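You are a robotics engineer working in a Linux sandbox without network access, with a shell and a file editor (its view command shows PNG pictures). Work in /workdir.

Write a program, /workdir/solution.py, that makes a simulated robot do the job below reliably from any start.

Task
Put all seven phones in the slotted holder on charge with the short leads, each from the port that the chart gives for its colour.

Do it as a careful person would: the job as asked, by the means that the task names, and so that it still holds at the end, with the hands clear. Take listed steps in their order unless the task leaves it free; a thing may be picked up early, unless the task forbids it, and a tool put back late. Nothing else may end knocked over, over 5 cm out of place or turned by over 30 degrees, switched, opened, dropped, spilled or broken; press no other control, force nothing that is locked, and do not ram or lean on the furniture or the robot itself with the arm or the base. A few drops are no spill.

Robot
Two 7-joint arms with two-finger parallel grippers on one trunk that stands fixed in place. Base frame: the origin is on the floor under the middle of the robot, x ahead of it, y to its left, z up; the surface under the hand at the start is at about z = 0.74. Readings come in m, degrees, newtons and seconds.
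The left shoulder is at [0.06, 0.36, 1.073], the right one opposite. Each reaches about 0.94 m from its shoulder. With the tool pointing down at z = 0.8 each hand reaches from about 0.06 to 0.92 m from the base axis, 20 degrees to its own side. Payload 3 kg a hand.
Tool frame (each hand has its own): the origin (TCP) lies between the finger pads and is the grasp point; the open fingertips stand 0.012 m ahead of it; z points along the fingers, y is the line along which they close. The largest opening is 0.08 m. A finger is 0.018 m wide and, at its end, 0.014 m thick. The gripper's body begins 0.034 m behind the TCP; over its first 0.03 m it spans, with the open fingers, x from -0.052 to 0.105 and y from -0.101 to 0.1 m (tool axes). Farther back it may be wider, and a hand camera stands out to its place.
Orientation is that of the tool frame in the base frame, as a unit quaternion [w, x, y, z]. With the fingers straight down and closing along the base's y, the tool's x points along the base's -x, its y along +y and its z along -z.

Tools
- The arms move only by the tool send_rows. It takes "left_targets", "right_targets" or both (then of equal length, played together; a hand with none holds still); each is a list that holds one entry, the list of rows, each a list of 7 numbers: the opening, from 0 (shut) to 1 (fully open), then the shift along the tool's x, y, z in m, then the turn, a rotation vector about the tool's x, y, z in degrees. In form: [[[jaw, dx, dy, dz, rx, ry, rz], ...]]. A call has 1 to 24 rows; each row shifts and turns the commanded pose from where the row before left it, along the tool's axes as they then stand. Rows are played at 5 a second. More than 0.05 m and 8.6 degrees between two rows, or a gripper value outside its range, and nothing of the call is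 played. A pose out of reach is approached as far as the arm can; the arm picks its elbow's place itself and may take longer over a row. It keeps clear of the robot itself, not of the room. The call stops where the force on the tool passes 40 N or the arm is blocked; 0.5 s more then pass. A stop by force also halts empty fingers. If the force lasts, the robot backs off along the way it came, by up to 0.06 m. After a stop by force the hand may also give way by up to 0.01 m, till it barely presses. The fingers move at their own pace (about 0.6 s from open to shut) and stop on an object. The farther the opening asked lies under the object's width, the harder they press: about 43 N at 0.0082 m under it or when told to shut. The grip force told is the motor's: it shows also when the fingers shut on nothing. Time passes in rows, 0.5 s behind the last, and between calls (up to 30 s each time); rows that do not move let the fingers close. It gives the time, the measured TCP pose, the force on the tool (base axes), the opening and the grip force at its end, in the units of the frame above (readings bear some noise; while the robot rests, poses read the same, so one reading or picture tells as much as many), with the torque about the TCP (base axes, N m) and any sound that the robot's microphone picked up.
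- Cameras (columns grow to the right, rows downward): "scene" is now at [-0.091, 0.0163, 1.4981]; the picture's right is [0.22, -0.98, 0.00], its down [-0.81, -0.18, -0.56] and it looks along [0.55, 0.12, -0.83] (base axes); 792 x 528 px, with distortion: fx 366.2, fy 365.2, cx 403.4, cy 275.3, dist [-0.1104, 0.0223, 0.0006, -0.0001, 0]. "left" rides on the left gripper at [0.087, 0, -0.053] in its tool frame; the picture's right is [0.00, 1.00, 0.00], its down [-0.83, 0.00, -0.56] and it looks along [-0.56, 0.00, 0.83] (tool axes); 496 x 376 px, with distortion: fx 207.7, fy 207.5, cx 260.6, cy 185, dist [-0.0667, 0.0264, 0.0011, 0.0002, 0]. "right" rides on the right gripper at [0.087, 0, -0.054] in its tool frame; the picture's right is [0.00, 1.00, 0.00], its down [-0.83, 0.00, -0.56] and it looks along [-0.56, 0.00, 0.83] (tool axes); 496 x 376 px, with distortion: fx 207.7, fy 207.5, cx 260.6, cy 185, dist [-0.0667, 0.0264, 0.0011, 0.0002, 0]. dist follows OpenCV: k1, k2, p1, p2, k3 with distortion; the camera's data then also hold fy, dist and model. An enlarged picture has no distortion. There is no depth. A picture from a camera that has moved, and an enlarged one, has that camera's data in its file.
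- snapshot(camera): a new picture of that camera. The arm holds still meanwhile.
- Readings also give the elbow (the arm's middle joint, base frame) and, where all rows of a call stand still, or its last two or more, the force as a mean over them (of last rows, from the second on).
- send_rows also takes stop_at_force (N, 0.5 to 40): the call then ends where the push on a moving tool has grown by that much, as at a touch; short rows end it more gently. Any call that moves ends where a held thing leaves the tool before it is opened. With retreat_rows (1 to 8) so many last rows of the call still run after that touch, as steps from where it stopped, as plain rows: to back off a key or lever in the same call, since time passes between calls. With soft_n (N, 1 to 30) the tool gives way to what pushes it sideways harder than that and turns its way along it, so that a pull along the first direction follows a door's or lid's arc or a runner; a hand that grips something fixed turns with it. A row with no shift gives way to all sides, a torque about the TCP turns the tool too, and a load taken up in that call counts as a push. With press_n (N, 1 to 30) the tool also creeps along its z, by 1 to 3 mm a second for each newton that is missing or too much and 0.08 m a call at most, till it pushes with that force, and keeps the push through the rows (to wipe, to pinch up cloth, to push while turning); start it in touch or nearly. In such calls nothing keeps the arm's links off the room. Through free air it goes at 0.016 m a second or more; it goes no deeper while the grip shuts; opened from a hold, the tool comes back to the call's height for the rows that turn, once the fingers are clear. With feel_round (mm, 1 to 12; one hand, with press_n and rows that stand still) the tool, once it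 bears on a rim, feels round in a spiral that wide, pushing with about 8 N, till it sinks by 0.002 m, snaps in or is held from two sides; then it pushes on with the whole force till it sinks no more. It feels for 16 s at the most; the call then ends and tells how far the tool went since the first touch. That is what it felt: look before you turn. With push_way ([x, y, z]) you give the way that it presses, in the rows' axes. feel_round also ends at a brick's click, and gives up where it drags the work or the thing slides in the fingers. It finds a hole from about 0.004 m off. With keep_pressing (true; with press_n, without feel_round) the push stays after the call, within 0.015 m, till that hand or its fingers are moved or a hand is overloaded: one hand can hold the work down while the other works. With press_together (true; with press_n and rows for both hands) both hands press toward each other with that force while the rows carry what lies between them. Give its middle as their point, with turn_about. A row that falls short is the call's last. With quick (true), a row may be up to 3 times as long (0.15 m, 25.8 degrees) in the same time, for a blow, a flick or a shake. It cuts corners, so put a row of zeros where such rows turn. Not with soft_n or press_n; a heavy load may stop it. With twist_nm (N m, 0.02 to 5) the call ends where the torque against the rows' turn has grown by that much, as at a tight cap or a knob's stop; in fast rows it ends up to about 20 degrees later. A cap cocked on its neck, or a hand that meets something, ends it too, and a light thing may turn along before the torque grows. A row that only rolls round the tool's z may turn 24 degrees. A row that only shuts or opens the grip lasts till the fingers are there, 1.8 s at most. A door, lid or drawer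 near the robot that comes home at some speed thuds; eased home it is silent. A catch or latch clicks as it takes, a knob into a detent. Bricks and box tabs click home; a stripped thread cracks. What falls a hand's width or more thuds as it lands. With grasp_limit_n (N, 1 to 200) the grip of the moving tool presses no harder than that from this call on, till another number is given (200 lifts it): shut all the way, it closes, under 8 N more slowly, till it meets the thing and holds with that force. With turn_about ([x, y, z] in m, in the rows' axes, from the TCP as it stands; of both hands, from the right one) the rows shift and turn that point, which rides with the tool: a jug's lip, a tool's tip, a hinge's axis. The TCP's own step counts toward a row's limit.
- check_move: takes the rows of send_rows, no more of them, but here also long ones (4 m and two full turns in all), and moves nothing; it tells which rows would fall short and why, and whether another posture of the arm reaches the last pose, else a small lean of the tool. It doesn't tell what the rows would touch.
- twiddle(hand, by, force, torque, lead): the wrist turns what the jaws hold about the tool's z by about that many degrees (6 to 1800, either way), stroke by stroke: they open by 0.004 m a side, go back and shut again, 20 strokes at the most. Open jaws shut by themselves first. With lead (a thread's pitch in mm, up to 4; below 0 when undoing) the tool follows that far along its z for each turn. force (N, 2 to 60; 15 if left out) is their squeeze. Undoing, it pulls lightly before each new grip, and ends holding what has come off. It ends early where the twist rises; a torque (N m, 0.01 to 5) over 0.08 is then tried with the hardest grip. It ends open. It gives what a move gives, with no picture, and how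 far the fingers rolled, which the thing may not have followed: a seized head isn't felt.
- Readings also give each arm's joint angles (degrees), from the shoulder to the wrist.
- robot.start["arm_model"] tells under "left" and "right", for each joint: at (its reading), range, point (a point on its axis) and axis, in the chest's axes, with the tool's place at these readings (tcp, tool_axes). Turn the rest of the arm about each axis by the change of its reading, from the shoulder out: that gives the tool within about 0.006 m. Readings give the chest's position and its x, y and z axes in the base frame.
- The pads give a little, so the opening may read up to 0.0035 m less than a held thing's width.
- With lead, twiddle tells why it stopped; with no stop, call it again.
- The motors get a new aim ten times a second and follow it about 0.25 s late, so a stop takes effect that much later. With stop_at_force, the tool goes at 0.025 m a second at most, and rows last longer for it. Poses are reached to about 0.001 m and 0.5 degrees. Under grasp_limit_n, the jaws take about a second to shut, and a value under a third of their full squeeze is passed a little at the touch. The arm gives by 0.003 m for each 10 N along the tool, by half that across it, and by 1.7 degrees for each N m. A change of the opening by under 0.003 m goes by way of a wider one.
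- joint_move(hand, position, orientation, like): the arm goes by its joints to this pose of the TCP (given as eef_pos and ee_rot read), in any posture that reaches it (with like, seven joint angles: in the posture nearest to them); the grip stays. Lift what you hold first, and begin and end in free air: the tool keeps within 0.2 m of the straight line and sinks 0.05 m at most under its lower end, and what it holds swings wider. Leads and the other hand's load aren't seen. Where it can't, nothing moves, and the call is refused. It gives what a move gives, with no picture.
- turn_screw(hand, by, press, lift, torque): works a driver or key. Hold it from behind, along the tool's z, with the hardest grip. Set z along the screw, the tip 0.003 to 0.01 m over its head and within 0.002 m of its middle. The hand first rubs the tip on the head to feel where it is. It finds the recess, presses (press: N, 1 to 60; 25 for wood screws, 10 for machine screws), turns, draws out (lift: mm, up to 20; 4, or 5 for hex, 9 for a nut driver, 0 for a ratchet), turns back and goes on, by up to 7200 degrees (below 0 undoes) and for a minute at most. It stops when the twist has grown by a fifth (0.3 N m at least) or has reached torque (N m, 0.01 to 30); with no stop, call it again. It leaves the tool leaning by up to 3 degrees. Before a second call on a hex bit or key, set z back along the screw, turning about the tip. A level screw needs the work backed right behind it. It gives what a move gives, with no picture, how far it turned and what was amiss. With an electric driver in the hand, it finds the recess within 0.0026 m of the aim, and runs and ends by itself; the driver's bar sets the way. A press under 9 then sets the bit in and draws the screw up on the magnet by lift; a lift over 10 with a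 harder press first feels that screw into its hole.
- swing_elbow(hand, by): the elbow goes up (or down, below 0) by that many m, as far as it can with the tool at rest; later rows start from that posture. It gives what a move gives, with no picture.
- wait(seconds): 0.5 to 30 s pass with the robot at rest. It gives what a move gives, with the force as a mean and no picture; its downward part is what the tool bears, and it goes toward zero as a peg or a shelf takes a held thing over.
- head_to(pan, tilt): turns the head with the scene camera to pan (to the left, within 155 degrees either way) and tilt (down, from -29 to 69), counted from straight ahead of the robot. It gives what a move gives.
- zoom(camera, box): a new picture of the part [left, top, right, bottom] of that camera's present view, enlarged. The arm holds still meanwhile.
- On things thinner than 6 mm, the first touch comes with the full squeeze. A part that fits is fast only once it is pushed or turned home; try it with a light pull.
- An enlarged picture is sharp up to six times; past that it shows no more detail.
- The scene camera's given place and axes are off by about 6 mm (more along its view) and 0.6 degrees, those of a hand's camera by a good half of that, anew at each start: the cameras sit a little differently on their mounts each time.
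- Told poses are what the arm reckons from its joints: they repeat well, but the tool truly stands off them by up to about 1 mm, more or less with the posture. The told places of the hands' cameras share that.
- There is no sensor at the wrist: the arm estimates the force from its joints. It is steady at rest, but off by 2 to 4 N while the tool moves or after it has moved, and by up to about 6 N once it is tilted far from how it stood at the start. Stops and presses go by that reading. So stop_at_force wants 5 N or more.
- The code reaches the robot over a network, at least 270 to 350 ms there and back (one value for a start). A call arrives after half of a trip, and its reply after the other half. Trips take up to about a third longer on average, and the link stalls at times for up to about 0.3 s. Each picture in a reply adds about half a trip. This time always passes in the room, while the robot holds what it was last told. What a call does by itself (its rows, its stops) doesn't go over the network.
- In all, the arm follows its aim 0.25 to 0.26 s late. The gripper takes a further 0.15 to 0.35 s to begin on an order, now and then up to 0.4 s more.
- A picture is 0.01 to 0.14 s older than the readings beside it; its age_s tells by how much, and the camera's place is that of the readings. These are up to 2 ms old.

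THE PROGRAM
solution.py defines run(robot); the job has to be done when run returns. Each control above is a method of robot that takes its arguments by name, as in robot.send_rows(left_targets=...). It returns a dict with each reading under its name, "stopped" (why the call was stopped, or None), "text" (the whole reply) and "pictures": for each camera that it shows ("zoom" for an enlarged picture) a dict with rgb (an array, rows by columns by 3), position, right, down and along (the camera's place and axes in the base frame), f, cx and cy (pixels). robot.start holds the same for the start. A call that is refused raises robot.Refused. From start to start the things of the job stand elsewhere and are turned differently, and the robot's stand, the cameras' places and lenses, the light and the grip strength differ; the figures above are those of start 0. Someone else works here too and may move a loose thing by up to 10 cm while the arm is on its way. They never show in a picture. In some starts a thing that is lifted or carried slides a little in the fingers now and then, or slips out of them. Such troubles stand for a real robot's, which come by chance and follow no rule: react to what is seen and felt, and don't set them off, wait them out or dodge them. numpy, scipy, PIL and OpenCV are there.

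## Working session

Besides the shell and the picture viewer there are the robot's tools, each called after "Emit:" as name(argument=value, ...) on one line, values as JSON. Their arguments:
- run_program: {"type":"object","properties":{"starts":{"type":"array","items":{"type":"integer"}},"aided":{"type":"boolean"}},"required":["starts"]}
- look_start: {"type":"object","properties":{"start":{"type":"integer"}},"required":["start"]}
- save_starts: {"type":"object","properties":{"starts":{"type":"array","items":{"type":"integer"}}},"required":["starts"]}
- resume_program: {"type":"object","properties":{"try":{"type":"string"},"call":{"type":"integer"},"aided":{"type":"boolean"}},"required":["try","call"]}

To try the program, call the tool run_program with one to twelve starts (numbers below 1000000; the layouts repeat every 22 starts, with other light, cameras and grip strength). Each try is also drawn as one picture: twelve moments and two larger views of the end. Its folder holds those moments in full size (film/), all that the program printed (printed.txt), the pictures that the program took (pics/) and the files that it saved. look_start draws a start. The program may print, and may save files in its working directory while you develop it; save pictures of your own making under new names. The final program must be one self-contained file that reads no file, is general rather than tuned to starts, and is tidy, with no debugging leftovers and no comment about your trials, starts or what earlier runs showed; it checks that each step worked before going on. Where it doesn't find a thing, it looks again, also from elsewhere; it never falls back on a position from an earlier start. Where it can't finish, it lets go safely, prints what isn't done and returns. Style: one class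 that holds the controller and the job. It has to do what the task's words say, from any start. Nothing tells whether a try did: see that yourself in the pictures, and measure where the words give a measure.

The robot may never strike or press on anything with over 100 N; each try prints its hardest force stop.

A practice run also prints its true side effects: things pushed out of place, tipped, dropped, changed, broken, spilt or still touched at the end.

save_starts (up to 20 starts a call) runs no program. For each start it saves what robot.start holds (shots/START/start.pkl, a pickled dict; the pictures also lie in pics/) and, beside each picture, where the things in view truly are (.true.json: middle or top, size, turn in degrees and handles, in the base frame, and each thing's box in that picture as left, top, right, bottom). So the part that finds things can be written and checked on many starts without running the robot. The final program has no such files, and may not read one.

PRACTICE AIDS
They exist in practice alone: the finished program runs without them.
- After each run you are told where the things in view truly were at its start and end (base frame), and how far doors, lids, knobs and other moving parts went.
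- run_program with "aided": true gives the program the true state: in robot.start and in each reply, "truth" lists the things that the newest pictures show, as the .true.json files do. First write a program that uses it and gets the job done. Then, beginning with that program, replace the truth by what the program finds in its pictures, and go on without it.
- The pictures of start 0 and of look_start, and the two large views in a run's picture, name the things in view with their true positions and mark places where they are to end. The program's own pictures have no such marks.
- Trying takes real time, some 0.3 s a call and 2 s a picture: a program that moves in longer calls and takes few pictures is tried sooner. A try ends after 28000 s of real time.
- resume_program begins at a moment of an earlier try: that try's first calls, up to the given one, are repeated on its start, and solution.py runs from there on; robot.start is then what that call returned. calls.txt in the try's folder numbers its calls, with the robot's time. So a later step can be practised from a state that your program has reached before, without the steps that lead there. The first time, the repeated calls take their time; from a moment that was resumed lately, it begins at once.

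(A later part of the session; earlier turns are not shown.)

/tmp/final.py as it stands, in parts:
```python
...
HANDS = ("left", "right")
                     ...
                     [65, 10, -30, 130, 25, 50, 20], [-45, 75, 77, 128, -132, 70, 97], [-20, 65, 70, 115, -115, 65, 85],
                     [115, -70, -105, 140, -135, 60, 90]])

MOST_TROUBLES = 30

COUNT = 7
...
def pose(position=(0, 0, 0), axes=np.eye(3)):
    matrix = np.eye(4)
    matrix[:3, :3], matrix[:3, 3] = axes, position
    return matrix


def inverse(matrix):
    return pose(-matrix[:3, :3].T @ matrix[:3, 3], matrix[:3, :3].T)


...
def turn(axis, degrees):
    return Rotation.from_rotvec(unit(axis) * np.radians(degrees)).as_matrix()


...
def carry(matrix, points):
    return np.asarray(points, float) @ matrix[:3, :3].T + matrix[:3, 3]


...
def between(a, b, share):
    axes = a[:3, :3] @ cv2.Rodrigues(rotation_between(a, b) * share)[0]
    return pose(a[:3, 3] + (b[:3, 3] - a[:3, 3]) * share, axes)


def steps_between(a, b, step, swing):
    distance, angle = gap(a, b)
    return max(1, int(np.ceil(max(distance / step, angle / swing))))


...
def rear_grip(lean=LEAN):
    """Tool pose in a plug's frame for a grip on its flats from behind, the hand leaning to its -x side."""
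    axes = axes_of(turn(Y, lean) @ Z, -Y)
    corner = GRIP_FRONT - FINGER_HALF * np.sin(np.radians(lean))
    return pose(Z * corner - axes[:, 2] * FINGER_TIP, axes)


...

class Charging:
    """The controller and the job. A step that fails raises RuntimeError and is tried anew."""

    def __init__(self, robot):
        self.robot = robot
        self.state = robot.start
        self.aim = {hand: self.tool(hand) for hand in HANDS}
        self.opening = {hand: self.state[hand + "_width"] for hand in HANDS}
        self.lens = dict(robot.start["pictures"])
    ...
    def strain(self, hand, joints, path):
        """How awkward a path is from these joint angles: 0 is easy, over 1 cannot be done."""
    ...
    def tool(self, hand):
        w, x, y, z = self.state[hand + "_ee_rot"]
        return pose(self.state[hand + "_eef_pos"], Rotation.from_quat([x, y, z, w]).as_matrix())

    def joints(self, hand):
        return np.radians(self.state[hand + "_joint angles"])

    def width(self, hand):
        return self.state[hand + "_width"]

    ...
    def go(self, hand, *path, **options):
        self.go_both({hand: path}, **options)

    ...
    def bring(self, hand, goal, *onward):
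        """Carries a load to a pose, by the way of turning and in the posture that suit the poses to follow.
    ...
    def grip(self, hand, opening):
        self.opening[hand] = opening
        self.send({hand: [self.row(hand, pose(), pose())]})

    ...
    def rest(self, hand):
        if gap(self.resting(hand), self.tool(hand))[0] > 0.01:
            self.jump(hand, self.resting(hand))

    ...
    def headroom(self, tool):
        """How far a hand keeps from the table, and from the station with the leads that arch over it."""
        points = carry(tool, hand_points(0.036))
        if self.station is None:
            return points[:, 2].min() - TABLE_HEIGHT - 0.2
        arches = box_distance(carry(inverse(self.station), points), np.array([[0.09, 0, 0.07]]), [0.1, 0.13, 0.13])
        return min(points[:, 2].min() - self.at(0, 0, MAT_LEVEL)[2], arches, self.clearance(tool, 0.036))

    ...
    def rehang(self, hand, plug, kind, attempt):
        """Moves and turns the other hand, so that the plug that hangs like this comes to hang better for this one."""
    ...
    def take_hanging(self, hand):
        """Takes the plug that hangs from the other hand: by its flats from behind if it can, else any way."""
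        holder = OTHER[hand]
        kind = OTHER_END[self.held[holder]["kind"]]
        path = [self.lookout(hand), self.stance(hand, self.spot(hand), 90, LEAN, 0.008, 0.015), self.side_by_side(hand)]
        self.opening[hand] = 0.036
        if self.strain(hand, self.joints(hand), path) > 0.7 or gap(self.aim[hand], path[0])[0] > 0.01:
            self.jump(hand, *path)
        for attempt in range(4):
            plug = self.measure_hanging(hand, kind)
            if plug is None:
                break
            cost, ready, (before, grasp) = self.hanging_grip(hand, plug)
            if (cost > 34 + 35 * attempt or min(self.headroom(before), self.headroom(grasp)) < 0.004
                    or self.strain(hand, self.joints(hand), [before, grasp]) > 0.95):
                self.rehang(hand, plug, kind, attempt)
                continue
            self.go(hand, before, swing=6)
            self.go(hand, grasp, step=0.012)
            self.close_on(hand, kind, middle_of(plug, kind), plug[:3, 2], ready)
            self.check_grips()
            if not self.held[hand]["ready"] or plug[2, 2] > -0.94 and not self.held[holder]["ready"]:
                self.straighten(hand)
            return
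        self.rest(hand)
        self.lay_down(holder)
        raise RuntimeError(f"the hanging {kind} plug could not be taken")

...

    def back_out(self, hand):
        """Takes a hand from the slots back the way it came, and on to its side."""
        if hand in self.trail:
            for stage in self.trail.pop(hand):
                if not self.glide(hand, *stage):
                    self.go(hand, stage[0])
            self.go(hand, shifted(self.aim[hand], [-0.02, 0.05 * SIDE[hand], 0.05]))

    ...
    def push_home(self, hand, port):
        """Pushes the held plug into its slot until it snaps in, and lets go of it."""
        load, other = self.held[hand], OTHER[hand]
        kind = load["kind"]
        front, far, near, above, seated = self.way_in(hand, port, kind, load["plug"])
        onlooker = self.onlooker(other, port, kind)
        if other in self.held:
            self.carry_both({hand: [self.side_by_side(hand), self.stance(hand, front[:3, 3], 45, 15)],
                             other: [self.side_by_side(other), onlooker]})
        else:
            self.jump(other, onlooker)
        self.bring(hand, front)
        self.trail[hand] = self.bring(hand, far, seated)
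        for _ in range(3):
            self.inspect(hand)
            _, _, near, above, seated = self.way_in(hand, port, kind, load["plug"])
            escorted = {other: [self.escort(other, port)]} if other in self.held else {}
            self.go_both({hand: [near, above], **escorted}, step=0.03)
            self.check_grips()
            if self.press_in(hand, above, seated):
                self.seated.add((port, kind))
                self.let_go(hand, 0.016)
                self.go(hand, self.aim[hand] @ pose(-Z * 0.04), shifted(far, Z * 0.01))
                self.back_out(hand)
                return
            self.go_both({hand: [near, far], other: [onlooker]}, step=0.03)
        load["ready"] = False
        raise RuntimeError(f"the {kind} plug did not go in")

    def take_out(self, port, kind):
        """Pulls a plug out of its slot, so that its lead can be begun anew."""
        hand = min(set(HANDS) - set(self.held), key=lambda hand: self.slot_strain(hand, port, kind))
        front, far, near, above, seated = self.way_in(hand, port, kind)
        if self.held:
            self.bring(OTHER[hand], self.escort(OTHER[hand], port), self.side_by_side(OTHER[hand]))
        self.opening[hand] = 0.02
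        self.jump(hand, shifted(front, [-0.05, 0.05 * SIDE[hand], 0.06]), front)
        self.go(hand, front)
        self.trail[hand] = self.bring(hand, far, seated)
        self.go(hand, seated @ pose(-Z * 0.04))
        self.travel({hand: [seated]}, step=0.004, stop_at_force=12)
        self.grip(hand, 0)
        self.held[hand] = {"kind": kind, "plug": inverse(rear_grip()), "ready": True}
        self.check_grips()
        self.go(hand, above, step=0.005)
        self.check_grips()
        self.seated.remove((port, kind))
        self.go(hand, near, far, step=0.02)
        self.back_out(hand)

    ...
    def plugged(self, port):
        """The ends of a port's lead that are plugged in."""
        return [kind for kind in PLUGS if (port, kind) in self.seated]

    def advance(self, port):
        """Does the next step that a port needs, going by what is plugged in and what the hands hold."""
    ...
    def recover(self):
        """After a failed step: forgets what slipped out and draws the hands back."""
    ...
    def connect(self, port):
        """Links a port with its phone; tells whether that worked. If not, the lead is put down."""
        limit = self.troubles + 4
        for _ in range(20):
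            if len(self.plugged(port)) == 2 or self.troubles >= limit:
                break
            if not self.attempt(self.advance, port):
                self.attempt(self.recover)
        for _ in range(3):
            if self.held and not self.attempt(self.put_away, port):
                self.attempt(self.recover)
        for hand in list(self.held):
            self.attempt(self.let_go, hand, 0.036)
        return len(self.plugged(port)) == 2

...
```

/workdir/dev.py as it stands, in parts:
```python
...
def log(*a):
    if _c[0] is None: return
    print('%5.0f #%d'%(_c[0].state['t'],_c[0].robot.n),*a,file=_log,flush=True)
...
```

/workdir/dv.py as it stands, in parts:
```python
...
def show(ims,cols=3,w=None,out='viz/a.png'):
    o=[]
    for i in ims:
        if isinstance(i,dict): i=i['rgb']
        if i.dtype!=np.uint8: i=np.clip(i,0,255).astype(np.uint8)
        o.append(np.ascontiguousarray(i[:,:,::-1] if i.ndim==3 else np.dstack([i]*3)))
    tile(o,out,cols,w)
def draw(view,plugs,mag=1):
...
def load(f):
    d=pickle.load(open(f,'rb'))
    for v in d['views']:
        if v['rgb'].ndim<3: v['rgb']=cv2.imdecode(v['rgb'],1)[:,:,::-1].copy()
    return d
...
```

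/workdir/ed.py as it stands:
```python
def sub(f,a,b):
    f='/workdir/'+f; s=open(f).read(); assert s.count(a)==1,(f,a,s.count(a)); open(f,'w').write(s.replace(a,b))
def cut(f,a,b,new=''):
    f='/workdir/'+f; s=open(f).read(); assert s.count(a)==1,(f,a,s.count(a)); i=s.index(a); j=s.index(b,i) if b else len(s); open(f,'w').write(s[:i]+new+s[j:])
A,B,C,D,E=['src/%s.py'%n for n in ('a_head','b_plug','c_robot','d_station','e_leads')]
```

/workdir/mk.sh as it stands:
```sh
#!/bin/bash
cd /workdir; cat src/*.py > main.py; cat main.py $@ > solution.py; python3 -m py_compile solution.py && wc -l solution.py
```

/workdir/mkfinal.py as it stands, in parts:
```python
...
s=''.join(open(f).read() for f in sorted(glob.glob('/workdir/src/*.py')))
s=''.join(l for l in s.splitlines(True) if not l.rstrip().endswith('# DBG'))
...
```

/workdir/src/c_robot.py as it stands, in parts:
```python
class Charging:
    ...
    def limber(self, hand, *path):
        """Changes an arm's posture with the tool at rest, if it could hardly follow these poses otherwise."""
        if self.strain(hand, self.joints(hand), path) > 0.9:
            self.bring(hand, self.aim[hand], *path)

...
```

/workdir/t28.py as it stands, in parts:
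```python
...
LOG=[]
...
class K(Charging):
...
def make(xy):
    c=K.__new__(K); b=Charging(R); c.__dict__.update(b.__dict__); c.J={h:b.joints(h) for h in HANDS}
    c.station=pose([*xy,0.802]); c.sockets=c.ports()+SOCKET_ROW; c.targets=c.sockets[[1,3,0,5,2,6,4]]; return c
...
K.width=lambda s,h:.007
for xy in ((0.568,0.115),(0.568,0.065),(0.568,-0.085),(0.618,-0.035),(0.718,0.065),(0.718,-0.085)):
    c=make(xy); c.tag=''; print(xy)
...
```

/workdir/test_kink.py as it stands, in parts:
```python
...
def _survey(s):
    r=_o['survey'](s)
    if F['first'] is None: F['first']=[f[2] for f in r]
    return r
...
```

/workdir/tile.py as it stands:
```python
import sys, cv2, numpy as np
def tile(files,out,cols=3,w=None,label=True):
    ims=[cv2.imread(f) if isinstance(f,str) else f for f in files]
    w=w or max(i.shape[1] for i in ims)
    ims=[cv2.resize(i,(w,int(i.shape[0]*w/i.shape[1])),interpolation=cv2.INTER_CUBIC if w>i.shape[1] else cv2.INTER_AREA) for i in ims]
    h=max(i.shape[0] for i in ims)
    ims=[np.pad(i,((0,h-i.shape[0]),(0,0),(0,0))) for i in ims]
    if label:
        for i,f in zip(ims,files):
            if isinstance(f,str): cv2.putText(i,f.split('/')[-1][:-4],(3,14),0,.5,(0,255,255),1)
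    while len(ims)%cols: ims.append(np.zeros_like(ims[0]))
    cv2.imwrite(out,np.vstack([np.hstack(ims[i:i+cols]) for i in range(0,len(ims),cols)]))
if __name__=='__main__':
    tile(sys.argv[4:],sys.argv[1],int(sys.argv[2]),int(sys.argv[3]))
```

```bash
cd /workdir; cat > p13.py <<'E'
from ed import *
sub(A,"MOST_TROUBLES = 30\n","FOLDED_ELBOW = 147\nTROUBLES_A_PORT = 6\nMOST_TROUBLES = 36\n")
sub(A,"60, 90]])\n\nFOLDED","60, 90]])\nFOLDED")
sub(E,'''    def back_out(self, hand):
''','''    def lean_over(self, hand, front, far, seated):
        """Brings a hand before a slot and leans it over. A tightly folded arm changes its posture first."""
        self.bring(hand, front)
        if np.degrees(self.joints(hand)[3]) > FOLDED_ELBOW:
            self.limber(hand, far, seated)
        self.trail[hand] = self.bring(hand, far, seated)

    def back_out(self, hand):
''')
sub(E,'''        self.bring(hand, front)
        self.trail[hand] = self.bring(hand, far, seated)
        for _ in range(3):''','''        self.lean_over(hand, front, far, seated)
        for _ in range(3):''')
sub(E,'''        self.go(hand, front)
        self.trail[hand] = self.bring(hand, far, seated)
''','''        self.lean_over(hand, front, far, seated)
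''')
cut(E,"            if (cost > 34 + 35 * attempt or","                self.rehang(",'''            fair = cost < 34 + 35 * attempt and min(self.headroom(before), self.headroom(grasp)) > 0.004
            if fair:
                self.limber(hand, before, grasp)
            if not fair or self.strain(hand, self.joints(hand), [before, grasp]) > 0.95:
''')
sub(E,'''        limit = self.troubles + 4
        for _ in range(20):''','''        limit = self.troubles + TROUBLES_A_PORT
        for _ in range(5 * TROUBLES_A_PORT):''')
E
python3 p13.py; cat > test_drop.py <<'E'

import random
MOST_TROUBLES=24; RATE=1/170
_o={n:getattr(Charging,n) for n in('travel','move_joints','recover','put_away')}
F={'off':0}
def _drop(s,h,why):
    log('INJECT',why,h,s.held[h]['kind'],carry(inverse(s.station),s.tool(h)[:3,3])*1000); s.grip(h,.03); s.state=s.robot.wait(seconds=.5); s.grip(h,0); raise RuntimeError('injected drop')
def _travel(s,paths,step=0.045,swing=8.0,**o):
    for h in paths:
        if h in s.held and not o and not F['off'] and s.width(h)>.003 and step>.009:
            for k,(a,b) in enumerate(zip([s.aim[h],*paths[h]],paths[h])):
                if random.random()<RATE*steps_between(a,b,step,swing):
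                    f=random.uniform(.2,1); part={}
                    for g,p in paths.items():
                        p=[s.aim[g],*p]; j=min(k,len(p)-2); part[g]=[*p[1:j+1],between(p[j],p[j+1],f if j==k else 1)]
                    _o['travel'](s,part,step,swing); _drop(s,h,'rows')
    return _o['travel'](s,paths,step,swing,**o)
def _mj(s,h,g,j):
    _o['move_joints'](s,h,g,j)
    if h in s.held and not F['off'] and s.width(h)>.003 and random.random()<RATE*3: _drop(s,h,'joints')
def _recover(s):
    F['off']=1
    try: _o['recover'](s)
    finally: F['off']=0
Charging.travel=_travel; Charging.move_joints=_mj; Charging.recover=_recover
_run0=run
def run(robot):
    random.seed(float(np.sum(robot.start['pictures']['scene']['rgb'])))
    _run0(robot)
E
./mk.sh dev.py test_drop.py; python3 mkfinal.py /tmp/final.py; cat > t55.py <<'E'
src=open('t28.py').read(); exec(src[:src.index('for xy in')])
import random
main.truth=lambda *a:0
# the drop harness on the kinematic stand-in
g=dict(vars(main)); g['Charging']=K; g['run']=None; g['log']=print; exec(open('test_drop.py').read(),g); g['RATE']=1/60
K.travel_=K.travel; o=g['_o']['travel']; g['_o']['travel']=lambda s,p,*a,**k:o(s,p)
class Rb:
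    Refused=KeyError
    def wait(s,**k): return c.state
for xy in((0.568,0.115),(0.568,0.065)):
  for port in(0,2):
    c=make(xy); c.tag=''; c.robot=Rb(); LOG.clear()
    for h in HANDS: c.rest(h)
    c.held['left']={'kind':'wide','plug':inverse(rear_grip(90))@pose(axes=turn(Z,90)),'ready':False}
    for _ in range(9):
        if len(c.plugged(port))==2: break
        try: c.advance(port)
        except RuntimeError as e: print('ERR',e); c.recover()
    print(xy,port,*[l.strip().replace('bring ','b').replace('stages ','S') for l in LOG if not l.startswith(('step','  taken','  grip'))],sep=' ')
E
python3 t55.py
```

```text
1820 solution.py
1695 lines
INJECT rows right slim [-138.     -171.549   230.9914]
ERR injected drop
INJECT rows right slim [-63.0565  76.     213.0651]
ERR injected drop
INJECT rows right slim [-63.0565  76.     213.0651]
ERR injected drop
INJECT rows left wide [-90.1737 143.9665 137.3514]
ERR injected drop
(0.568, 0.115) 0 bright 0.65 1 bleft 0.82 S3 bleft 0.71 1 :l0.71
(0.568, 0.115) 2 bright 0.67 S1 bleft 0.98 S4 bleft 0.79 S1 :l0.72 :l0.72 :l0.73
INJECT rows left wide [-115.6324   22.4154  254.1536]
ERR injected drop
INJECT rows right slim [-138.     -124.511   321.8933]
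ERR injected drop
INJECT rows right slim [-138.     -127.4579  299.6406]
ERR injected drop
(0.568, 0.065) 0 bright 0.72 S1 bleft 0.94 S4 bleft 0.77 S1 :l0.70
INJECT rows left wide [-115.957   449.4961  283.9161]
ERR injected drop
INJECT rows right slim [-63.0565 114.     213.0651]
ERR injected drop
INJECT joints left wide [-93.0565  38.     116.8651]
ERR injected drop
INJECT joints left wide [-87.0565  38.     108.8651]
ERR injected drop
(0.568, 0.065) 2 bright 0.66 1 bleft 0.91 S5 bleft 0.91 S5 :l0.79 bleft 0.89 S4 :l0.77 :l0.76 :l0.78
```

Emit:
run_program(starts=[15,16,23,11,24,3,10,13,18,9], aided=true)

```text
start 15: the program ran to its end; ended at 1780 s after 961 calls; force stops 0; side effects: none; picture: runs/027_start15/film.png
truly, at the start (base frame, m): short lead middle [0.341, 0.074, 0.742]; wide plug middle [0.339, 0.26, 0.744], turned 89.0 degrees; slim plug middle [0.344, -0.11, 0.743], turned 92.0 degrees; short lead middle [0.372, 0.126, 0.742]; wide plug middle [0.373, 0.312, 0.744], turned 88.0 degrees; slim plug middle [0.371, -0.057, 0.743], turned 91.0 degrees; short lead middle [0.405, 0.102, 0.742]; wide plug middle [0.404, 0.288, 0.744], turned 88.0 degrees; slim plug middle [0.406, -0.082, 0.743], turned 91.0 degrees; short lead middle [0.433, 0.136, 0.742]; wide plug middle [0.433, 0.322, 0.744], turned 88.0 degrees; slim plug middle [0.433, -0.048, 0.743], turned 93.0 degrees; short lead middle [0.459, 0.087, 0.742]; wide plug middle [0.453, 0.273, 0.744], turned 90.0 degrees; slim plug middle [0.464, -0.097, 0.743], turned 93.0 degrees; short lead middle [0.483, 0.136, 0.742]
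truly, at the end (base frame, m): short lead middle [0.652, 0.232, 0.873]; wide plug middle [0.568, 0.229, 0.812], turned -90.0 degrees; slim plug middle [0.635, 0.191, 0.89], turned 90.0 degrees; short lead middle [0.646, 0.179, 0.91]; wide plug middle [0.568, 0.191, 0.812], turned -90.0 degrees; slim plug middle [0.634, 0.115, 0.89], turned 91.0 degrees; short lead middle [0.597, 0.212, 0.868]; wide plug middle [0.568, 0.153, 0.812], turned -90.0 degrees; slim plug middle [0.634, 0.229, 0.89], turned 92.0 degrees; short lead middle [0.646, 0.107, 0.908]; wide plug middle [0.568, 0.115, 0.812], turned -89.0 degrees; slim plug middle [0.635, 0.039, 0.89], turned 91.0 degrees; short lead middle [0.606, 0.157, 0.886]; wide plug middle [0.568, 0.077, 0.812], turned -90.0 degrees; slim plug middle [0.634, 0.153, 0.89], turned 90.0 degrees; short lead middle [0.639, 0.048, 0.872]
Trouble: injected drop.
Trouble: injected drop.
Trouble: the slim plug has slid in the fingers.
Trouble: a move ended early: stopped (right hand): the held thing left the tool; the commanded pose is now the measured one.
Trouble: injected drop.
Trouble: injected drop.
Trouble: injected drop.
Trouble: injected drop.
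Trouble: injected drop.
real time 2931

start 16: the program ran to its end; ended at 1361 s after 717 calls; force stops 0; side effects: none; picture: runs/027_start16/film.png
truly, at the start (base frame, m): short lead middle [0.347, 0.069, 0.742]; wide plug middle [0.341, 0.255, 0.744], turned 90.0 degrees; slim plug middle [0.353, -0.115, 0.743], turned 93.0 degrees; short lead middle [0.383, 0.086, 0.742]; wide plug middle [0.383, 0.272, 0.744], turned 88.0 degrees; slim plug middle [0.383, -0.098, 0.743], turned 93.0 degrees; short lead middle [0.407, 0.011, 0.742]; wide plug middle [0.4, 0.197, 0.744], turned 90.0 degrees; slim plug middle [0.414, -0.173, 0.743], turned 93.0 degrees; short lead middle [0.433, 0.086, 0.742]; wide plug middle [0.433, 0.272, 0.744], turned 88.0 degrees; slim plug middle [0.433, -0.098, 0.743], turned 93.0 degrees; short lead middle [0.458, 0.042, 0.742]; wide plug middle [0.458, 0.228, 0.744], turned 88.0 degrees; slim plug middle [0.458, -0.142, 0.743], turned 93.0 degrees; short lead middle [0.483, 0.086, 0.742]
truly, at the end (base frame, m): short lead middle [0.615, 0.133, 0.862]; wide plug middle [0.568, 0.141, 0.812], turned -90.0 degrees; slim plug middle [0.635, 0.065, 0.89], turned 90.0 degrees; short lead middle [0.654, 0.181, 0.872]; wide plug middle [0.568, 0.179, 0.812], turned -90.0 degrees; slim plug middle [0.635, 0.141, 0.89], turned 91.0 degrees; short lead middle [0.597, 0.186, 0.87]; wide plug middle [0.568, 0.103, 0.812], turned -90.0 degrees; slim plug middle [0.635, 0.179, 0.89], turned 91.0 degrees; short lead middle [0.603, 0.059, 0.86]; wide plug middle [0.568, 0.065, 0.812], turned -90.0 degrees; slim plug middle [0.635, -0.009, 0.891], turned 92.0 degrees; short lead middle [0.597, 0.092, 0.869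]; wide plug middle [0.568, 0.027, 0.812], turned -90.0 degrees; slim plug middle [0.634, 0.103, 0.89], turned 91.0 degrees; short lead middle [0.635, -0.001, 0.873]
Trouble: injected drop.
Trouble: injected drop.
real time 2218

start 23: the program ran to its end; ended at 1337 s after 697 calls; force stops 0; side effects: none; picture: runs/027_start23/film.png
truly, at the start (base frame, m): short lead middle [0.346, 0.062, 0.743]; wide plug middle [0.349, 0.242, 0.744], turned 116.0 degrees; slim plug middle [0.376, -0.117, 0.743], turned -14.0 degrees; short lead middle [0.382, 0.148, 0.743]; wide plug middle [0.371, 0.333, 0.744], turned 99.0 degrees; slim plug middle [0.387, -0.035, 0.743], turned 88.0 degrees; short lead middle [0.366, 0.083, 0.744]; wide plug middle [0.342, 0.256, 0.752], turned 149.0 degrees; slim plug middle [0.336, -0.096, 0.743], turned 50.0 degrees; short lead middle [0.42, 0.138, 0.742]; wide plug middle [0.409, 0.324, 0.744], turned 94.0 degrees; slim plug middle [0.431, -0.045, 0.743], turned 125.0 degrees; short lead middle [0.458, 0.092, 0.742]; wide plug middle [0.458, 0.278, 0.744], turned 88.0 degrees; slim plug middle [0.458, -0.092, 0.743], turned 93.0 degrees; short lead middle [0.501, 0.148, 0.742]
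truly, at the end (base frame, m): short lead middle [0.625, 0.013, 0.927]; wide plug middle [0.568, 0.001, 0.812], turned -90.0 degrees; slim plug middle [0.634, 0.078, 0.89], turned 90.0 degrees; short lead middle [0.605, 0.17, 0.862]; wide plug middle [0.568, 0.191, 0.812], turned -90.0 degrees; slim plug middle [0.635, 0.116, 0.89], turned 91.0 degrees; short lead middle [0.649, 0.233, 0.879]; wide plug middle [0.568, 0.229, 0.812], turned -90.0 degrees; slim plug middle [0.635, 0.191, 0.89], turned 90.0 degrees; short lead middle [0.618, 0.237, 0.88]; wide plug middle [0.568, 0.153, 0.812], turned -90.0 degrees; slim plug middle [0.635, 0.229, 0.89], turned 92.0 degrees; short lead middle [0.608, 0.1, 0.859]; wide plug middle [0.568, 0.115, 0.812], turned -90.0 degrees; slim plug middle [0.634, 0.039, 0.891], turned 91.0 degrees; short lead middle [0.601, 0.054, 0.862]
Trouble: injected drop.
Trouble: the wide plug is not in the fingers (0.0 m).
real time 2335

start 11: the program ran to its end; ended at 1405 s after 792 calls; force stops 0; side effects: none; picture: runs/027_start11/film.png
truly, at the start (base frame, m): short lead middle [0.343, -0.018, 0.742]; wide plug middle [0.341, 0.168, 0.744], turned 89.0 degrees; slim plug middle [0.345, -0.202, 0.743], turned 92.0 degrees; short lead middle [0.383, -0.014, 0.742]; wide plug middle [0.383, 0.172, 0.744], turned 88.0 degrees; slim plug middle [0.383, -0.198, 0.743], turned 50.0 degrees; short lead middle [0.398, -0.086, 0.742]; wide plug middle [0.41, 0.1, 0.744], turned 85.0 degrees; slim plug middle [0.386, -0.269, 0.743], turned 65.0 degrees; short lead middle [0.424, -0.027, 0.742]; wide plug middle [0.429, 0.159, 0.744], turned 87.0 degrees; slim plug middle [0.42, -0.21, 0.743], turned 92.0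 degrees; short lead middle [0.454, -0.076, 0.742]; wide plug middle [0.459, 0.11, 0.744], turned 85.0 degrees; slim plug middle [0.447, -0.26, 0.743], turned 98.0 degrees; short lead middle [0.476, -0.006, 0.742]
truly, at the end (base frame, m): short lead middle [0.654, 0.084, 0.876]; wide plug middle [0.568, 0.079, 0.812], turned -91.0 degrees; slim plug middle [0.635, 0.042, 0.89], turned 90.0 degrees; short lead middle [0.618, 0.033, 0.867]; wide plug middle [0.568, 0.041, 0.812], turned -90.0 degrees; slim plug middle [0.634, -0.035, 0.89], turned 91.0 degrees; short lead middle [0.623, 0.079, 0.9]; wide plug middle [0.568, 0.003, 0.812], turned -90.0 degrees; slim plug middle [0.635, 0.079, 0.89], turned 90.0 degrees; short lead middle [0.646, -0.043, 0.91]; wide plug middle [0.568, -0.035, 0.812], turned -90.0 degrees; slim plug middle [0.634, -0.111, 0.89], turned 91.0 degrees; short lead middle [0.597, -0.006, 0.869]; wide plug middle [0.568, -0.073, 0.812], turned -90.0 degrees; slim plug middle [0.634, 0.003, 0.89], turned 91.0 degrees; short lead middle [0.621, -0.089, 0.872]
Trouble: injected drop.
Trouble: injected drop.
Trouble: injected drop.
Trouble: injected drop.
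Trouble: injected drop.
real time 2382

start 24: the program ran to its end; ended at 1152 s after 640 calls; force stops 0; side effects: none; picture: runs/027_start24/film.png
truly, at the start (base frame, m): short lead middle [0.353, -0.129, 0.742]; wide plug middle [0.349, 0.057, 0.744], turned 89.0 degrees; slim plug middle [0.357, -0.312, 0.743], turned 92.0 degrees; short lead middle [0.367, -0.068, 0.742]; wide plug middle [0.359, 0.117, 0.744], turned 91.0 degrees; slim plug middle [0.375, -0.252, 0.743], turned 94.0 degrees; short lead middle [0.408, -0.108, 0.742]; wide plug middle [0.408, 0.078, 0.744], turned 88.0 degrees; slim plug middle [0.408, -0.292, 0.743], turned 93.0 degrees; short lead middle [0.433, -0.064, 0.742]; wide plug middle [0.433, 0.122, 0.744], turned 88.0 degrees; slim plug middle [0.433, -0.248, 0.743], turned 93.0 degrees; short lead middle [0.461, -0.123, 0.742]; wide plug middle [0.459, 0.063, 0.744], turned 89.0 degrees; slim plug middle [0.464, -0.306, 0.743], turned 92.0 degrees; short lead middle [0.48, -0.057, 0.742]
truly, at the end (base frame, m): short lead middle [0.606, -0.016, 0.865]; wide plug middle [0.568, -0.009, 0.812], turned -90.0 degrees; slim plug middle [0.634, -0.085, 0.89], turned 92.0 degrees; short lead middle [0.655, 0.03, 0.872]; wide plug middle [0.568, 0.029, 0.812], turned -90.0 degrees; slim plug middle [0.634, -0.009, 0.89], turned 90.0 degrees; short lead middle [0.611, 0.038, 0.888]; wide plug middle [0.568, -0.047, 0.812], turned -90.0 degrees; slim plug middle [0.635, 0.029, 0.89], turned 91.0 degrees; short lead middle [0.641, -0.089, 0.909]; wide plug middle [0.568, -0.085, 0.812], turned -90.0 degrees; slim plug middle [0.635, -0.161, 0.89], turned 91.0 degrees; short lead middle [0.596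, -0.057, 0.87]; wide plug middle [0.568, -0.123, 0.812], turned -89.0 degrees; slim plug middle [0.635, -0.047, 0.89], turned 90.0 degrees; short lead middle [0.641, -0.143, 0.907]
real time 1880

start 3: the program ran to its end; ended at 1851 s after 1020 calls; force stops 0; side effects: none; picture: runs/027_start3/film.png
truly, at the start (base frame, m): short lead middle [0.39, -0.052, 0.742]; wide plug middle [0.386, 0.134, 0.744], turned 90.0 degrees; slim plug middle [0.394, -0.236, 0.743], turned 92.0 degrees; short lead middle [0.421, -0.015, 0.742]; wide plug middle [0.421, 0.171, 0.744], turned 88.0 degrees; slim plug middle [0.421, -0.198, 0.743], turned 94.0 degrees; short lead middle [0.442, -0.083, 0.742]; wide plug middle [0.451, 0.103, 0.744], turned 93.0 degrees; slim plug middle [0.432, -0.266, 0.743], turned 87.0 degrees; short lead middle [0.466, -0.013, 0.742]; wide plug middle [0.46, 0.173, 0.744], turned 88.0 degrees; slim plug middle [0.472, -0.196, 0.743], turned 92.0 degrees; short lead middle [0.51, -0.073, 0.742]; wide plug middle [0.506, 0.113, 0.744], turned 90.0 degrees; slim plug middle [0.515, -0.257, 0.743], turned 92.0 degrees; short lead middle [0.563, -0.002, 0.742]
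truly, at the end (base frame, m): short lead middle [0.704, 0.081, 0.871]; wide plug middle [0.618, 0.079, 0.812], turned -90.0 degrees; slim plug middle [0.685, 0.041, 0.89], turned 90.0 degrees; short lead middle [0.657, 0.035, 0.863]; wide plug middle [0.618, 0.041, 0.812], turned -90.0 degrees; slim plug middle [0.684, -0.032, 0.891], turned 92.0 degrees; short lead middle [0.664, 0.049, 0.863]; wide plug middle [0.618, 0.003, 0.812], turned 90.0 degrees; slim plug middle [0.684, 0.08, 0.891], turned 90.0 degrees; short lead middle [0.692, -0.068, 0.854]; wide plug middle [0.618, -0.035, 0.812], turned -90.0 degrees; slim plug middle [0.684, -0.11, 0.89], turned 91.0 degrees; short lead middle [0.654, -0.012, 0.884]; wide plug middle [0.618, -0.073, 0.812], turned -90.0 degrees; slim plug middle [0.685, 0.003, 0.89], turned 91.0 degrees; short lead middle [0.664, -0.064, 0.902]
Trouble: injected drop.
Trouble: injected drop.
Trouble: injected drop.
Trouble: injected drop.
Trouble: injected drop.
Trouble: injected drop.
Trouble: injected drop.
real time 3224

start 10: the program ran to its end; ended at 1574 s after 841 calls; force stops 0; side effects: none; picture: runs/027_start10/film.png
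truly, at the start (base frame, m): short lead middle [0.491, -0.055, 0.742]; wide plug middle [0.486, 0.131, 0.744], turned 90.0 degrees; slim plug middle [0.495, -0.238, 0.743], turned 92.0 degrees; short lead middle [0.527, -0.004, 0.742]; wide plug middle [0.521, 0.182, 0.744], turned 90.0 degrees; slim plug middle [0.533, -0.187, 0.743], turned 93.0 degrees; short lead middle [0.564, -0.066, 0.742]; wide plug middle [0.555, 0.119, 0.744], turned 91.0 degrees; slim plug middle [0.574, -0.25, 0.743], turned 94.0 degrees; short lead middle [0.574, -0.009, 0.742]; wide plug middle [0.564, 0.177, 0.744], turned 91.0 degrees; slim plug middle [0.584, -0.193, 0.743], turned 94.0 degrees; short lead middle [0.608, -0.058, 0.742]; wide plug middle [0.608, 0.128, 0.744], turned 88.0 degrees; slim plug middle [0.608, -0.242, 0.743], turned 93.0 degrees; short lead middle [0.633, -0.014, 0.742]
truly, at the end (base frame, m): short lead middle [0.804, 0.075, 0.865]; wide plug middle [0.718, 0.079, 0.812], turned -90.0 degrees; slim plug middle [0.785, 0.042, 0.89], turned 90.0 degrees; short lead middle [0.787, 0.048, 0.894]; wide plug middle [0.718, 0.041, 0.812], turned 90.0 degrees; slim plug middle [0.785, -0.035, 0.89], turned 91.0 degrees; short lead middle [0.756, -0.04, 0.862]; wide plug middle [0.718, -0.035, 0.812], turned -89.0 degrees; slim plug middle [0.785, -0.108, 0.89], turned 91.0 degrees; short lead middle [0.768, 0.089, 0.89]; wide plug middle [0.718, 0.003, 0.812], turned -90.0 degrees; slim plug middle [0.784, 0.079, 0.89], turned 91.0 degrees; short lead middle [0.739, 0.009, 0.888]; wide plug middle [0.718, -0.073, 0.812], turned -90.0 degrees; slim plug middle [0.785, 0.003, 0.89], turned 90.0 degrees; short lead middle [0.784, -0.166, 0.88]
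Trouble: injected drop.
Trouble: injected drop.
Trouble: injected drop.
Trouble: injected drop.
Trouble: injected drop.
Trouble: injected drop.
real time 2547

start 13: the program ran to its end; ended at 1751 s after 934 calls; force stops 0; side effects: ch lead5 a on the floor; ch lead5 c on the floor; picture: runs/027_start13/film.png
truly, at the start (base frame, m): short lead middle [0.486, 0.063, 0.742]; wide plug middle [0.486, 0.248, 0.744], turned 88.0 degrees; slim plug middle [0.486, -0.121, 0.743], turned 91.0 degrees; short lead middle [0.52, 0.074, 0.742]; wide plug middle [0.519, 0.26, 0.744], turned 89.0 degrees; slim plug middle [0.521, -0.11, 0.743], turned 91.0 degrees; short lead middle [0.556, 0.031, 0.742]; wide plug middle [0.558, 0.217, 0.744], turned 88.0 degrees; slim plug middle [0.554, -0.153, 0.743], turned 91.0 degrees; short lead middle [0.582, 0.1, 0.742]; wide plug middle [0.578, 0.285, 0.744], turned 90.0 degrees; slim plug middle [0.586, -0.084, 0.743], turned 92.0 degrees; short lead middle [0.606, 0.036, 0.742]; wide plug middle [0.598, 0.222, 0.744], turned 91.0 degrees; slim plug middle [0.615, -0.147, 0.743], turned 94.0 degrees; short lead middle [0.633, 0.086, 0.742]
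truly, at the end (base frame, m): short lead middle [0.8, 0.18, 0.867]; wide plug middle [0.718, 0.179, 0.812], turned -89.0 degrees; slim plug middle [0.784, 0.141, 0.89], turned 90.0 degrees; short lead middle [0.76, 0.145, 0.883]; wide plug middle [0.718, 0.141, 0.812], turned -89.0 degrees; slim plug middle [0.784, 0.065, 0.89], turned 91.0 degrees; short lead middle [0.752, 0.162, 0.877]; wide plug middle [0.718, 0.103, 0.812], turned -90.0 degrees; slim plug middle [0.785, 0.179, 0.89], turned 91.0 degrees; short lead middle [0.754, 0.057, 0.868]; wide plug middle [0.718, 0.065, 0.812], turned -90.0 degrees; slim plug middle [0.784, -0.011, 0.89], turned 91.0 degrees; short lead middle [0.758, 0.103, 0.894]; wide plug middle [0.718, 0.027, 0.812], turned -90.0 degrees; slim plug middle [0.784, 0.103, 0.89], turned 90.0 degrees; short lead middle [0.4, 0.113, 0.003]
Trouble: injected drop.
Trouble: injected drop.
Trouble: injected drop.
Trouble: injected drop.
Trouble: injected drop.
Trouble: injected drop.
Trouble: the slim plug is not where it was seen.
Trouble: the slim plug cannot be taken where it lies.
Trouble: the slim plug is not where it was seen.
Trouble: the slim plug cannot be taken where it lies.
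Trouble: the slim plug is not where it was seen.
Trouble: the slim plug is not where it was seen.
Trouble: no free lead was found.
Trouble: no free lead was found.
Trouble: no free lead was found.
Trouble: no free lead was found.
Trouble: no free lead was found.
Trouble: no free lead was found.
Trouble: no free lead was found.
Trouble: no free lead was found.
Trouble: no free lead was found.
Trouble: no free lead was found.
Trouble: no free lead was found.
Trouble: no free lead was found.
Not done: port 7 is not linked with its phone.
real time 2757

start 18: the program ran to its end; ended at 1302 s after 722 calls; force stops 0; side effects: none; picture: runs/027_start18/film.png
truly, at the start (base frame, m): short lead middle [0.459, 0.01, 0.742]; wide plug middle [0.45, 0.196, 0.744], turned 91.0 degrees; slim plug middle [0.468, -0.173, 0.743], turned 94.0 degrees; short lead middle [0.484, 0.098, 0.742]; wide plug middle [0.492, 0.284, 0.744], turned 86.0 degrees; slim plug middle [0.476, -0.085, 0.743], turned 89.0 degrees; short lead middle [0.508, 0.042, 0.742]; wide plug middle [0.508, 0.228, 0.744], turned 88.0 degrees; slim plug middle [0.508, -0.142, 0.743], turned 93.0 degrees; short lead middle [0.533, 0.086, 0.742]; wide plug middle [0.533, 0.272, 0.744], turned 88.0 degrees; slim plug middle [0.533, -0.098, 0.743], turned 93.0 degrees; short lead middle [0.547, 0.016, 0.742]; wide plug middle [0.549, 0.202, 0.744], turned 88.0 degrees; slim plug middle [0.545, -0.168, 0.743], turned 90.0 degrees; short lead middle [0.609, 0.092, 0.742]
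truly, at the end (base frame, m): short lead middle [0.754, 0.186, 0.875]; wide plug middle [0.668, 0.179, 0.812], turned -90.0 degrees; slim plug middle [0.735, 0.141, 0.89], turned 89.0 degrees; short lead middle [0.723, 0.136, 0.861]; wide plug middle [0.668, 0.141, 0.812], turned -90.0 degrees; slim plug middle [0.735, 0.065, 0.89], turned 91.0 degrees; short lead middle [0.703, 0.159, 0.875]; wide plug middle [0.668, 0.103, 0.812], turned -90.0 degrees; slim plug middle [0.735, 0.179, 0.89], turned 91.0 degrees; short lead middle [0.717, 0.058, 0.864]; wide plug middle [0.668, 0.065, 0.812], turned -90.0 degrees; slim plug middle [0.734, -0.011, 0.89], turned 92.0 degrees; short lead middle [0.706, 0.107, 0.886]; wide plug middle [0.668, 0.027, 0.812], turned -90.0 degrees; slim plug middle [0.734, 0.103, 0.89], turned 91.0 degrees; short lead middle [0.737, 0.01, 0.903]
Trouble: injected drop.
Trouble: injected drop.
real time 2097

start 9: the program ran to its end; ended at 1924 s after 1028 calls; force stops 0; side effects: none; picture: runs/027_start9/film.png
truly, at the start (base frame, m): short lead middle [0.439, -0.02, 0.742]; wide plug middle [0.438, 0.166, 0.744], turned 88.0 degrees; slim plug middle [0.44, -0.204, 0.743], turned 91.0 degrees; short lead middle [0.483, -0.014, 0.742]; wide plug middle [0.483, 0.172, 0.744], turned 88.0 degrees; slim plug middle [0.483, -0.198, 0.743], turned 93.0 degrees; short lead middle [0.508, -0.058, 0.742]; wide plug middle [0.508, 0.128, 0.744], turned 88.0 degrees; slim plug middle [0.508, -0.242, 0.743], turned 93.0 degrees; short lead middle [0.54, -0.007, 0.742]; wide plug middle [0.544, 0.179, 0.744], turned 87.0 degrees; slim plug middle [0.536, -0.19, 0.743], turned 90.0 degrees; short lead middle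 [0.558, -0.058, 0.742]; wide plug middle [0.558, 0.128, 0.744], turned 88.0 degrees; slim plug middle [0.558, -0.242, 0.743], turned 93.0 degrees; short lead middle [0.583, -0.014, 0.742]
truly, at the end (base frame, m): short lead middle [0.738, 0.087, 0.898]; wide plug middle [0.668, 0.079, 0.812], turned -90.0 degrees; slim plug middle [0.735, 0.041, 0.89], turned 90.0 degrees; short lead middle [0.751, 0.017, 0.88]; wide plug middle [0.668, 0.003, 0.812], turned -90.0 degrees; slim plug middle [0.734, 0.08, 0.89], turned 90.0 degrees; short lead middle [0.752, 0.009, 0.87]; wide plug middle [0.668, 0.041, 0.812], turned -90.0 degrees; slim plug middle [0.734, -0.035, 0.89], turned 90.0 degrees; short lead middle [0.726, -0.041, 0.873]; wide plug middle [0.668, -0.035, 0.812], turned -90.0 degrees; slim plug middle [0.735, -0.111, 0.89], turned 91.0 degrees; short lead middle [0.688, -0.026, 0.883]; wide plug middle [0.668, -0.073, 0.812], turned -90.0 degrees; slim plug middle [0.735, 0.004, 0.89], turned 90.0 degrees; short lead middle [0.706, -0.107, 0.874]
Trouble: injected drop.
Trouble: the hanging wide plug could not be taken.
Trouble: injected drop.
Trouble: injected drop.
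Trouble: a move ended early: stopped in row 9 (right hand): the held thing left the tool; the commanded pose is now the measured one.
Trouble: injected drop.
Trouble: injected drop.
Trouble: injected drop.
Trouble: injected drop.
Trouble: a move ended early: stopped in row 18 (right hand): the held thing left the tool; the commanded pose is now the measured one.
Trouble: a move ended early: stopped in row 2 (right hand): the held thing left the tool; the commanded pose is now the measured one.
real time 3234
```

```bash
cd /workdir; grep -h "INJECT" runs/027_start*/log.txt | wc -l; grep -v "truth\|slots\|open?\| hang \|grip cost\|touch\|felt\|inspect\|bring" runs/027_start13/log.txt | grep -n "" | awk -F: '$1>0' | grep -A60 "step 4" | cut -d: -f2- | cut -c1-150 | head -120
```

```text
43
  652 #342 step 4 [] {}
  652 #345 choose 1.52 {'lw': 1.4, 'ls': 1.65, 'rw': 1.65, 'rs': 1.4}
  652 #345 pick left wide [-140 230 3.6] head 89 pitch -2 roll 1
  670 #350   fit 0.98 top 0.99 [-141 230 3.5] head 91 pitch 2 roll -0 crowd 0.00
  676 #353   gripped 0.015 [ 0.3  0.4 -0.1] lean -0 yaw -0
  678 #354 step 4 [] {'l': ('wide', False)}
  703 #367   taken 0.0053 lean 50 True
  703 #367 step 4 [] {'l': ('wide', False), 'r': ('slim', True)}
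  730 #381   taken 0.007 lean 49 True
  730 #381 step 4 [] {'r': ('slim', True), 'l': ('wide', True)}
  756 #396 step 4 ['slim'] {'l': ('wide', True)}
  800 #420 step 5 [] {}
  800 #423 choose 1.81 {'lw': 1.65, 'ls': 1.4, 'rw': 1.4, 'rs': 1.65}
  800 #423 pick left wide [-121 167 4.1] head 94 pitch 1 roll 2
  819 #428   fit 0.99 top 0.99 [-121 167 4.0] head 93 pitch 2 roll 1 crowd 0.00
  825 #431   gripped 0.015 [-0.3 -0.1 -0. ] lean 7 yaw 8
  828 #432 step 5 [] {'l': ('wide', False)}
  854 #445   taken 0.0053 lean 50 True
  854 #445 step 5 [] {'l': ('wide', False), 'r': ('slim', True)}
  881 #459   taken 0.007 lean 49 True
  881 #459 step 5 [] {'r': ('slim', True), 'l': ('wide', True)}
  908 #473 step 5 ['slim'] {'l': ('wide', True)}
  929 #485 INJECT rows left wide [-48.6 -37.7  54.2]
  933 #488 TROUBLE advance injected drop
  955 #501 step 5 ['slim'] {}
  970 #509 HEARD ['heard: pop']
  976 #511 step 5 [] {'r': ('slim', True)}
  993 #521   shift holder [0.015, 40.0] cost 47
 1020 #533   taken 0.007 lean 43 True
 1020 #533 step 5 [] {'r': ('slim', True), 'l': ('wide', True)}
 1045 #547 step 5 ['slim'] {'l': ('wide', True)}
 1081 #566 step 6 [] {}
 1081 #569 choose 1.63 {'lw': 1.4, 'ls': 1.65, 'rw': 1.65, 'rs': 1.4}
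 1081 #569 pick right slim [-85 -173 3.3] head -88 pitch -2 roll 0
 1100 #574   fit 0.97 top 0.96 [-86 -173 3.4] head -90 pitch 0 roll -2 crowd 0.00
 1105 #577   gripped 0.0109 [ 0.3  0.4 -0. ] lean 7 yaw -8
 1108 #578 step 6 [] {'r': ('slim', False)}
 1110 #579 INJECT rows right slim [-94.8 -91.6 310.5]
 1110 #580 HEARD ['heard: thud']
 1112 #581 HEARD ['heard: thud, thud']
 1115 #582 TROUBLE advance injected drop
 1124 #588 step 6 [] {}
 1124 #591 choose 1.69 {'lw': 1.4, 'ls': 1.65, 'rw': 1.65, 'rs': 1.4}
 1124 #591 pick left wide [-54 164 4.1] head 95 pitch 0 roll 1
 1141 #596   fit 0.99 top 0.99 [-53 164 3.5] head 94 pitch 1 roll -0 crowd 0.00
 1146 #599   gripped 0.015 [-0.   0.4 -0. ] lean 14 yaw 24
 1149 #600 step 6 [] {'l': ('wide', False)}
 1152 #601 INJECT rows left wide [-90.1   7.5 331.9]
 1152 #602 HEARD ['heard: thud']
 1157 #604 TROUBLE advance injected drop
 1166 #610 step 6 [] {}
 1166 #613 choose 1.72 {'lw': 1.4, 'ls': 1.65, 'rw': 1.65, 'rs': 1.4}
 1166 #613 pick left slim [-178 40 7.0] head 56 pitch 2 roll -89
 1184 #618   fit 0.97 top 0.98 [-178 40 5.9] head 54 pitch 1 roll -87 crowd 0.00
 1189 #621   gripped 0.0059 [ 0.1  0.2 -0. ] lean -0 yaw -0
 1191 #622 step 6 [] {'l': ('slim', False)}
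 1217 #635   taken 0.007 lean 49 True
 1217 #635 step 6 [] {'l': ('slim', False), 'r': ('wide', True)}
 1234 #646   shift holder [0.006, 10.0] cost 13
 1259 #658   taken 0.0056 lean 49 True
 1259 #658 step 6 [] {'r': ('wide', True), 'l': ('slim', True)}
 1272 #666 INJECT rows left slim [  52.2 -113.6  129.5]
 1277 #669 TROUBLE advance injected drop
 1288 #677 step 6 [] {'r': ('wide', True)}
 1312 #691   shift holder [0.005, 10.0] cost 15
 1337 #703   taken 0.0056 lean 49 True
 1337 #703 step 6 [] {'r': ('wide', True), 'l': ('slim', True)}
 1362 #717 step 6 ['slim'] {'r': ('wide', True)}
 1405 #741 step 7 [] {}
 1405 #744 choose 3.84 {'lw': 1.65, 'ls': 1.4, 'rw': 1.4, 'rs': 1.65}
 1405 #744 pick right slim [-24 -302 6.6] head -1 pitch 1 roll 74
```

```bash
cd /workdir; ls runs/027_start13/k*survey.pkl | xargs -n1 basename | tr '\n' ' '; python3 - <<'E'
from dv import *
ims=[]
for f in sorted(glob.glob('runs/027_start13/k*_survey.pkl'))[3:12]:
    d=load(f); im=draw(d['views'][0],[]); cv2.putText(im,f[-15:-11]+' t%.0f'%d['state']['t'],(4,20),0,.7,(255,255,0),2,cv2.LINE_AA); ims.append(im)
show(ims,3,520)
E
```

```text
k001_survey.pkl k012_survey.pkl k030_survey.pkl k038_survey.pkl k046_survey.pkl k061_survey.pkl k064_survey.pkl k067_survey.pkl k084_survey.pkl k087_survey.pkl k090_survey.pkl k093_survey.pkl k096_survey.pkl k099_survey.pkl k103_survey.pkl k105_survey.pkl k107_survey.pkl k109_survey.pkl k111_survey.pkl k113_survey.pkl k115_survey.pkl k117_survey.pkl k119_survey.pkl k121_survey.pkl k123_survey.pkl k125_survey.pkl 
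```

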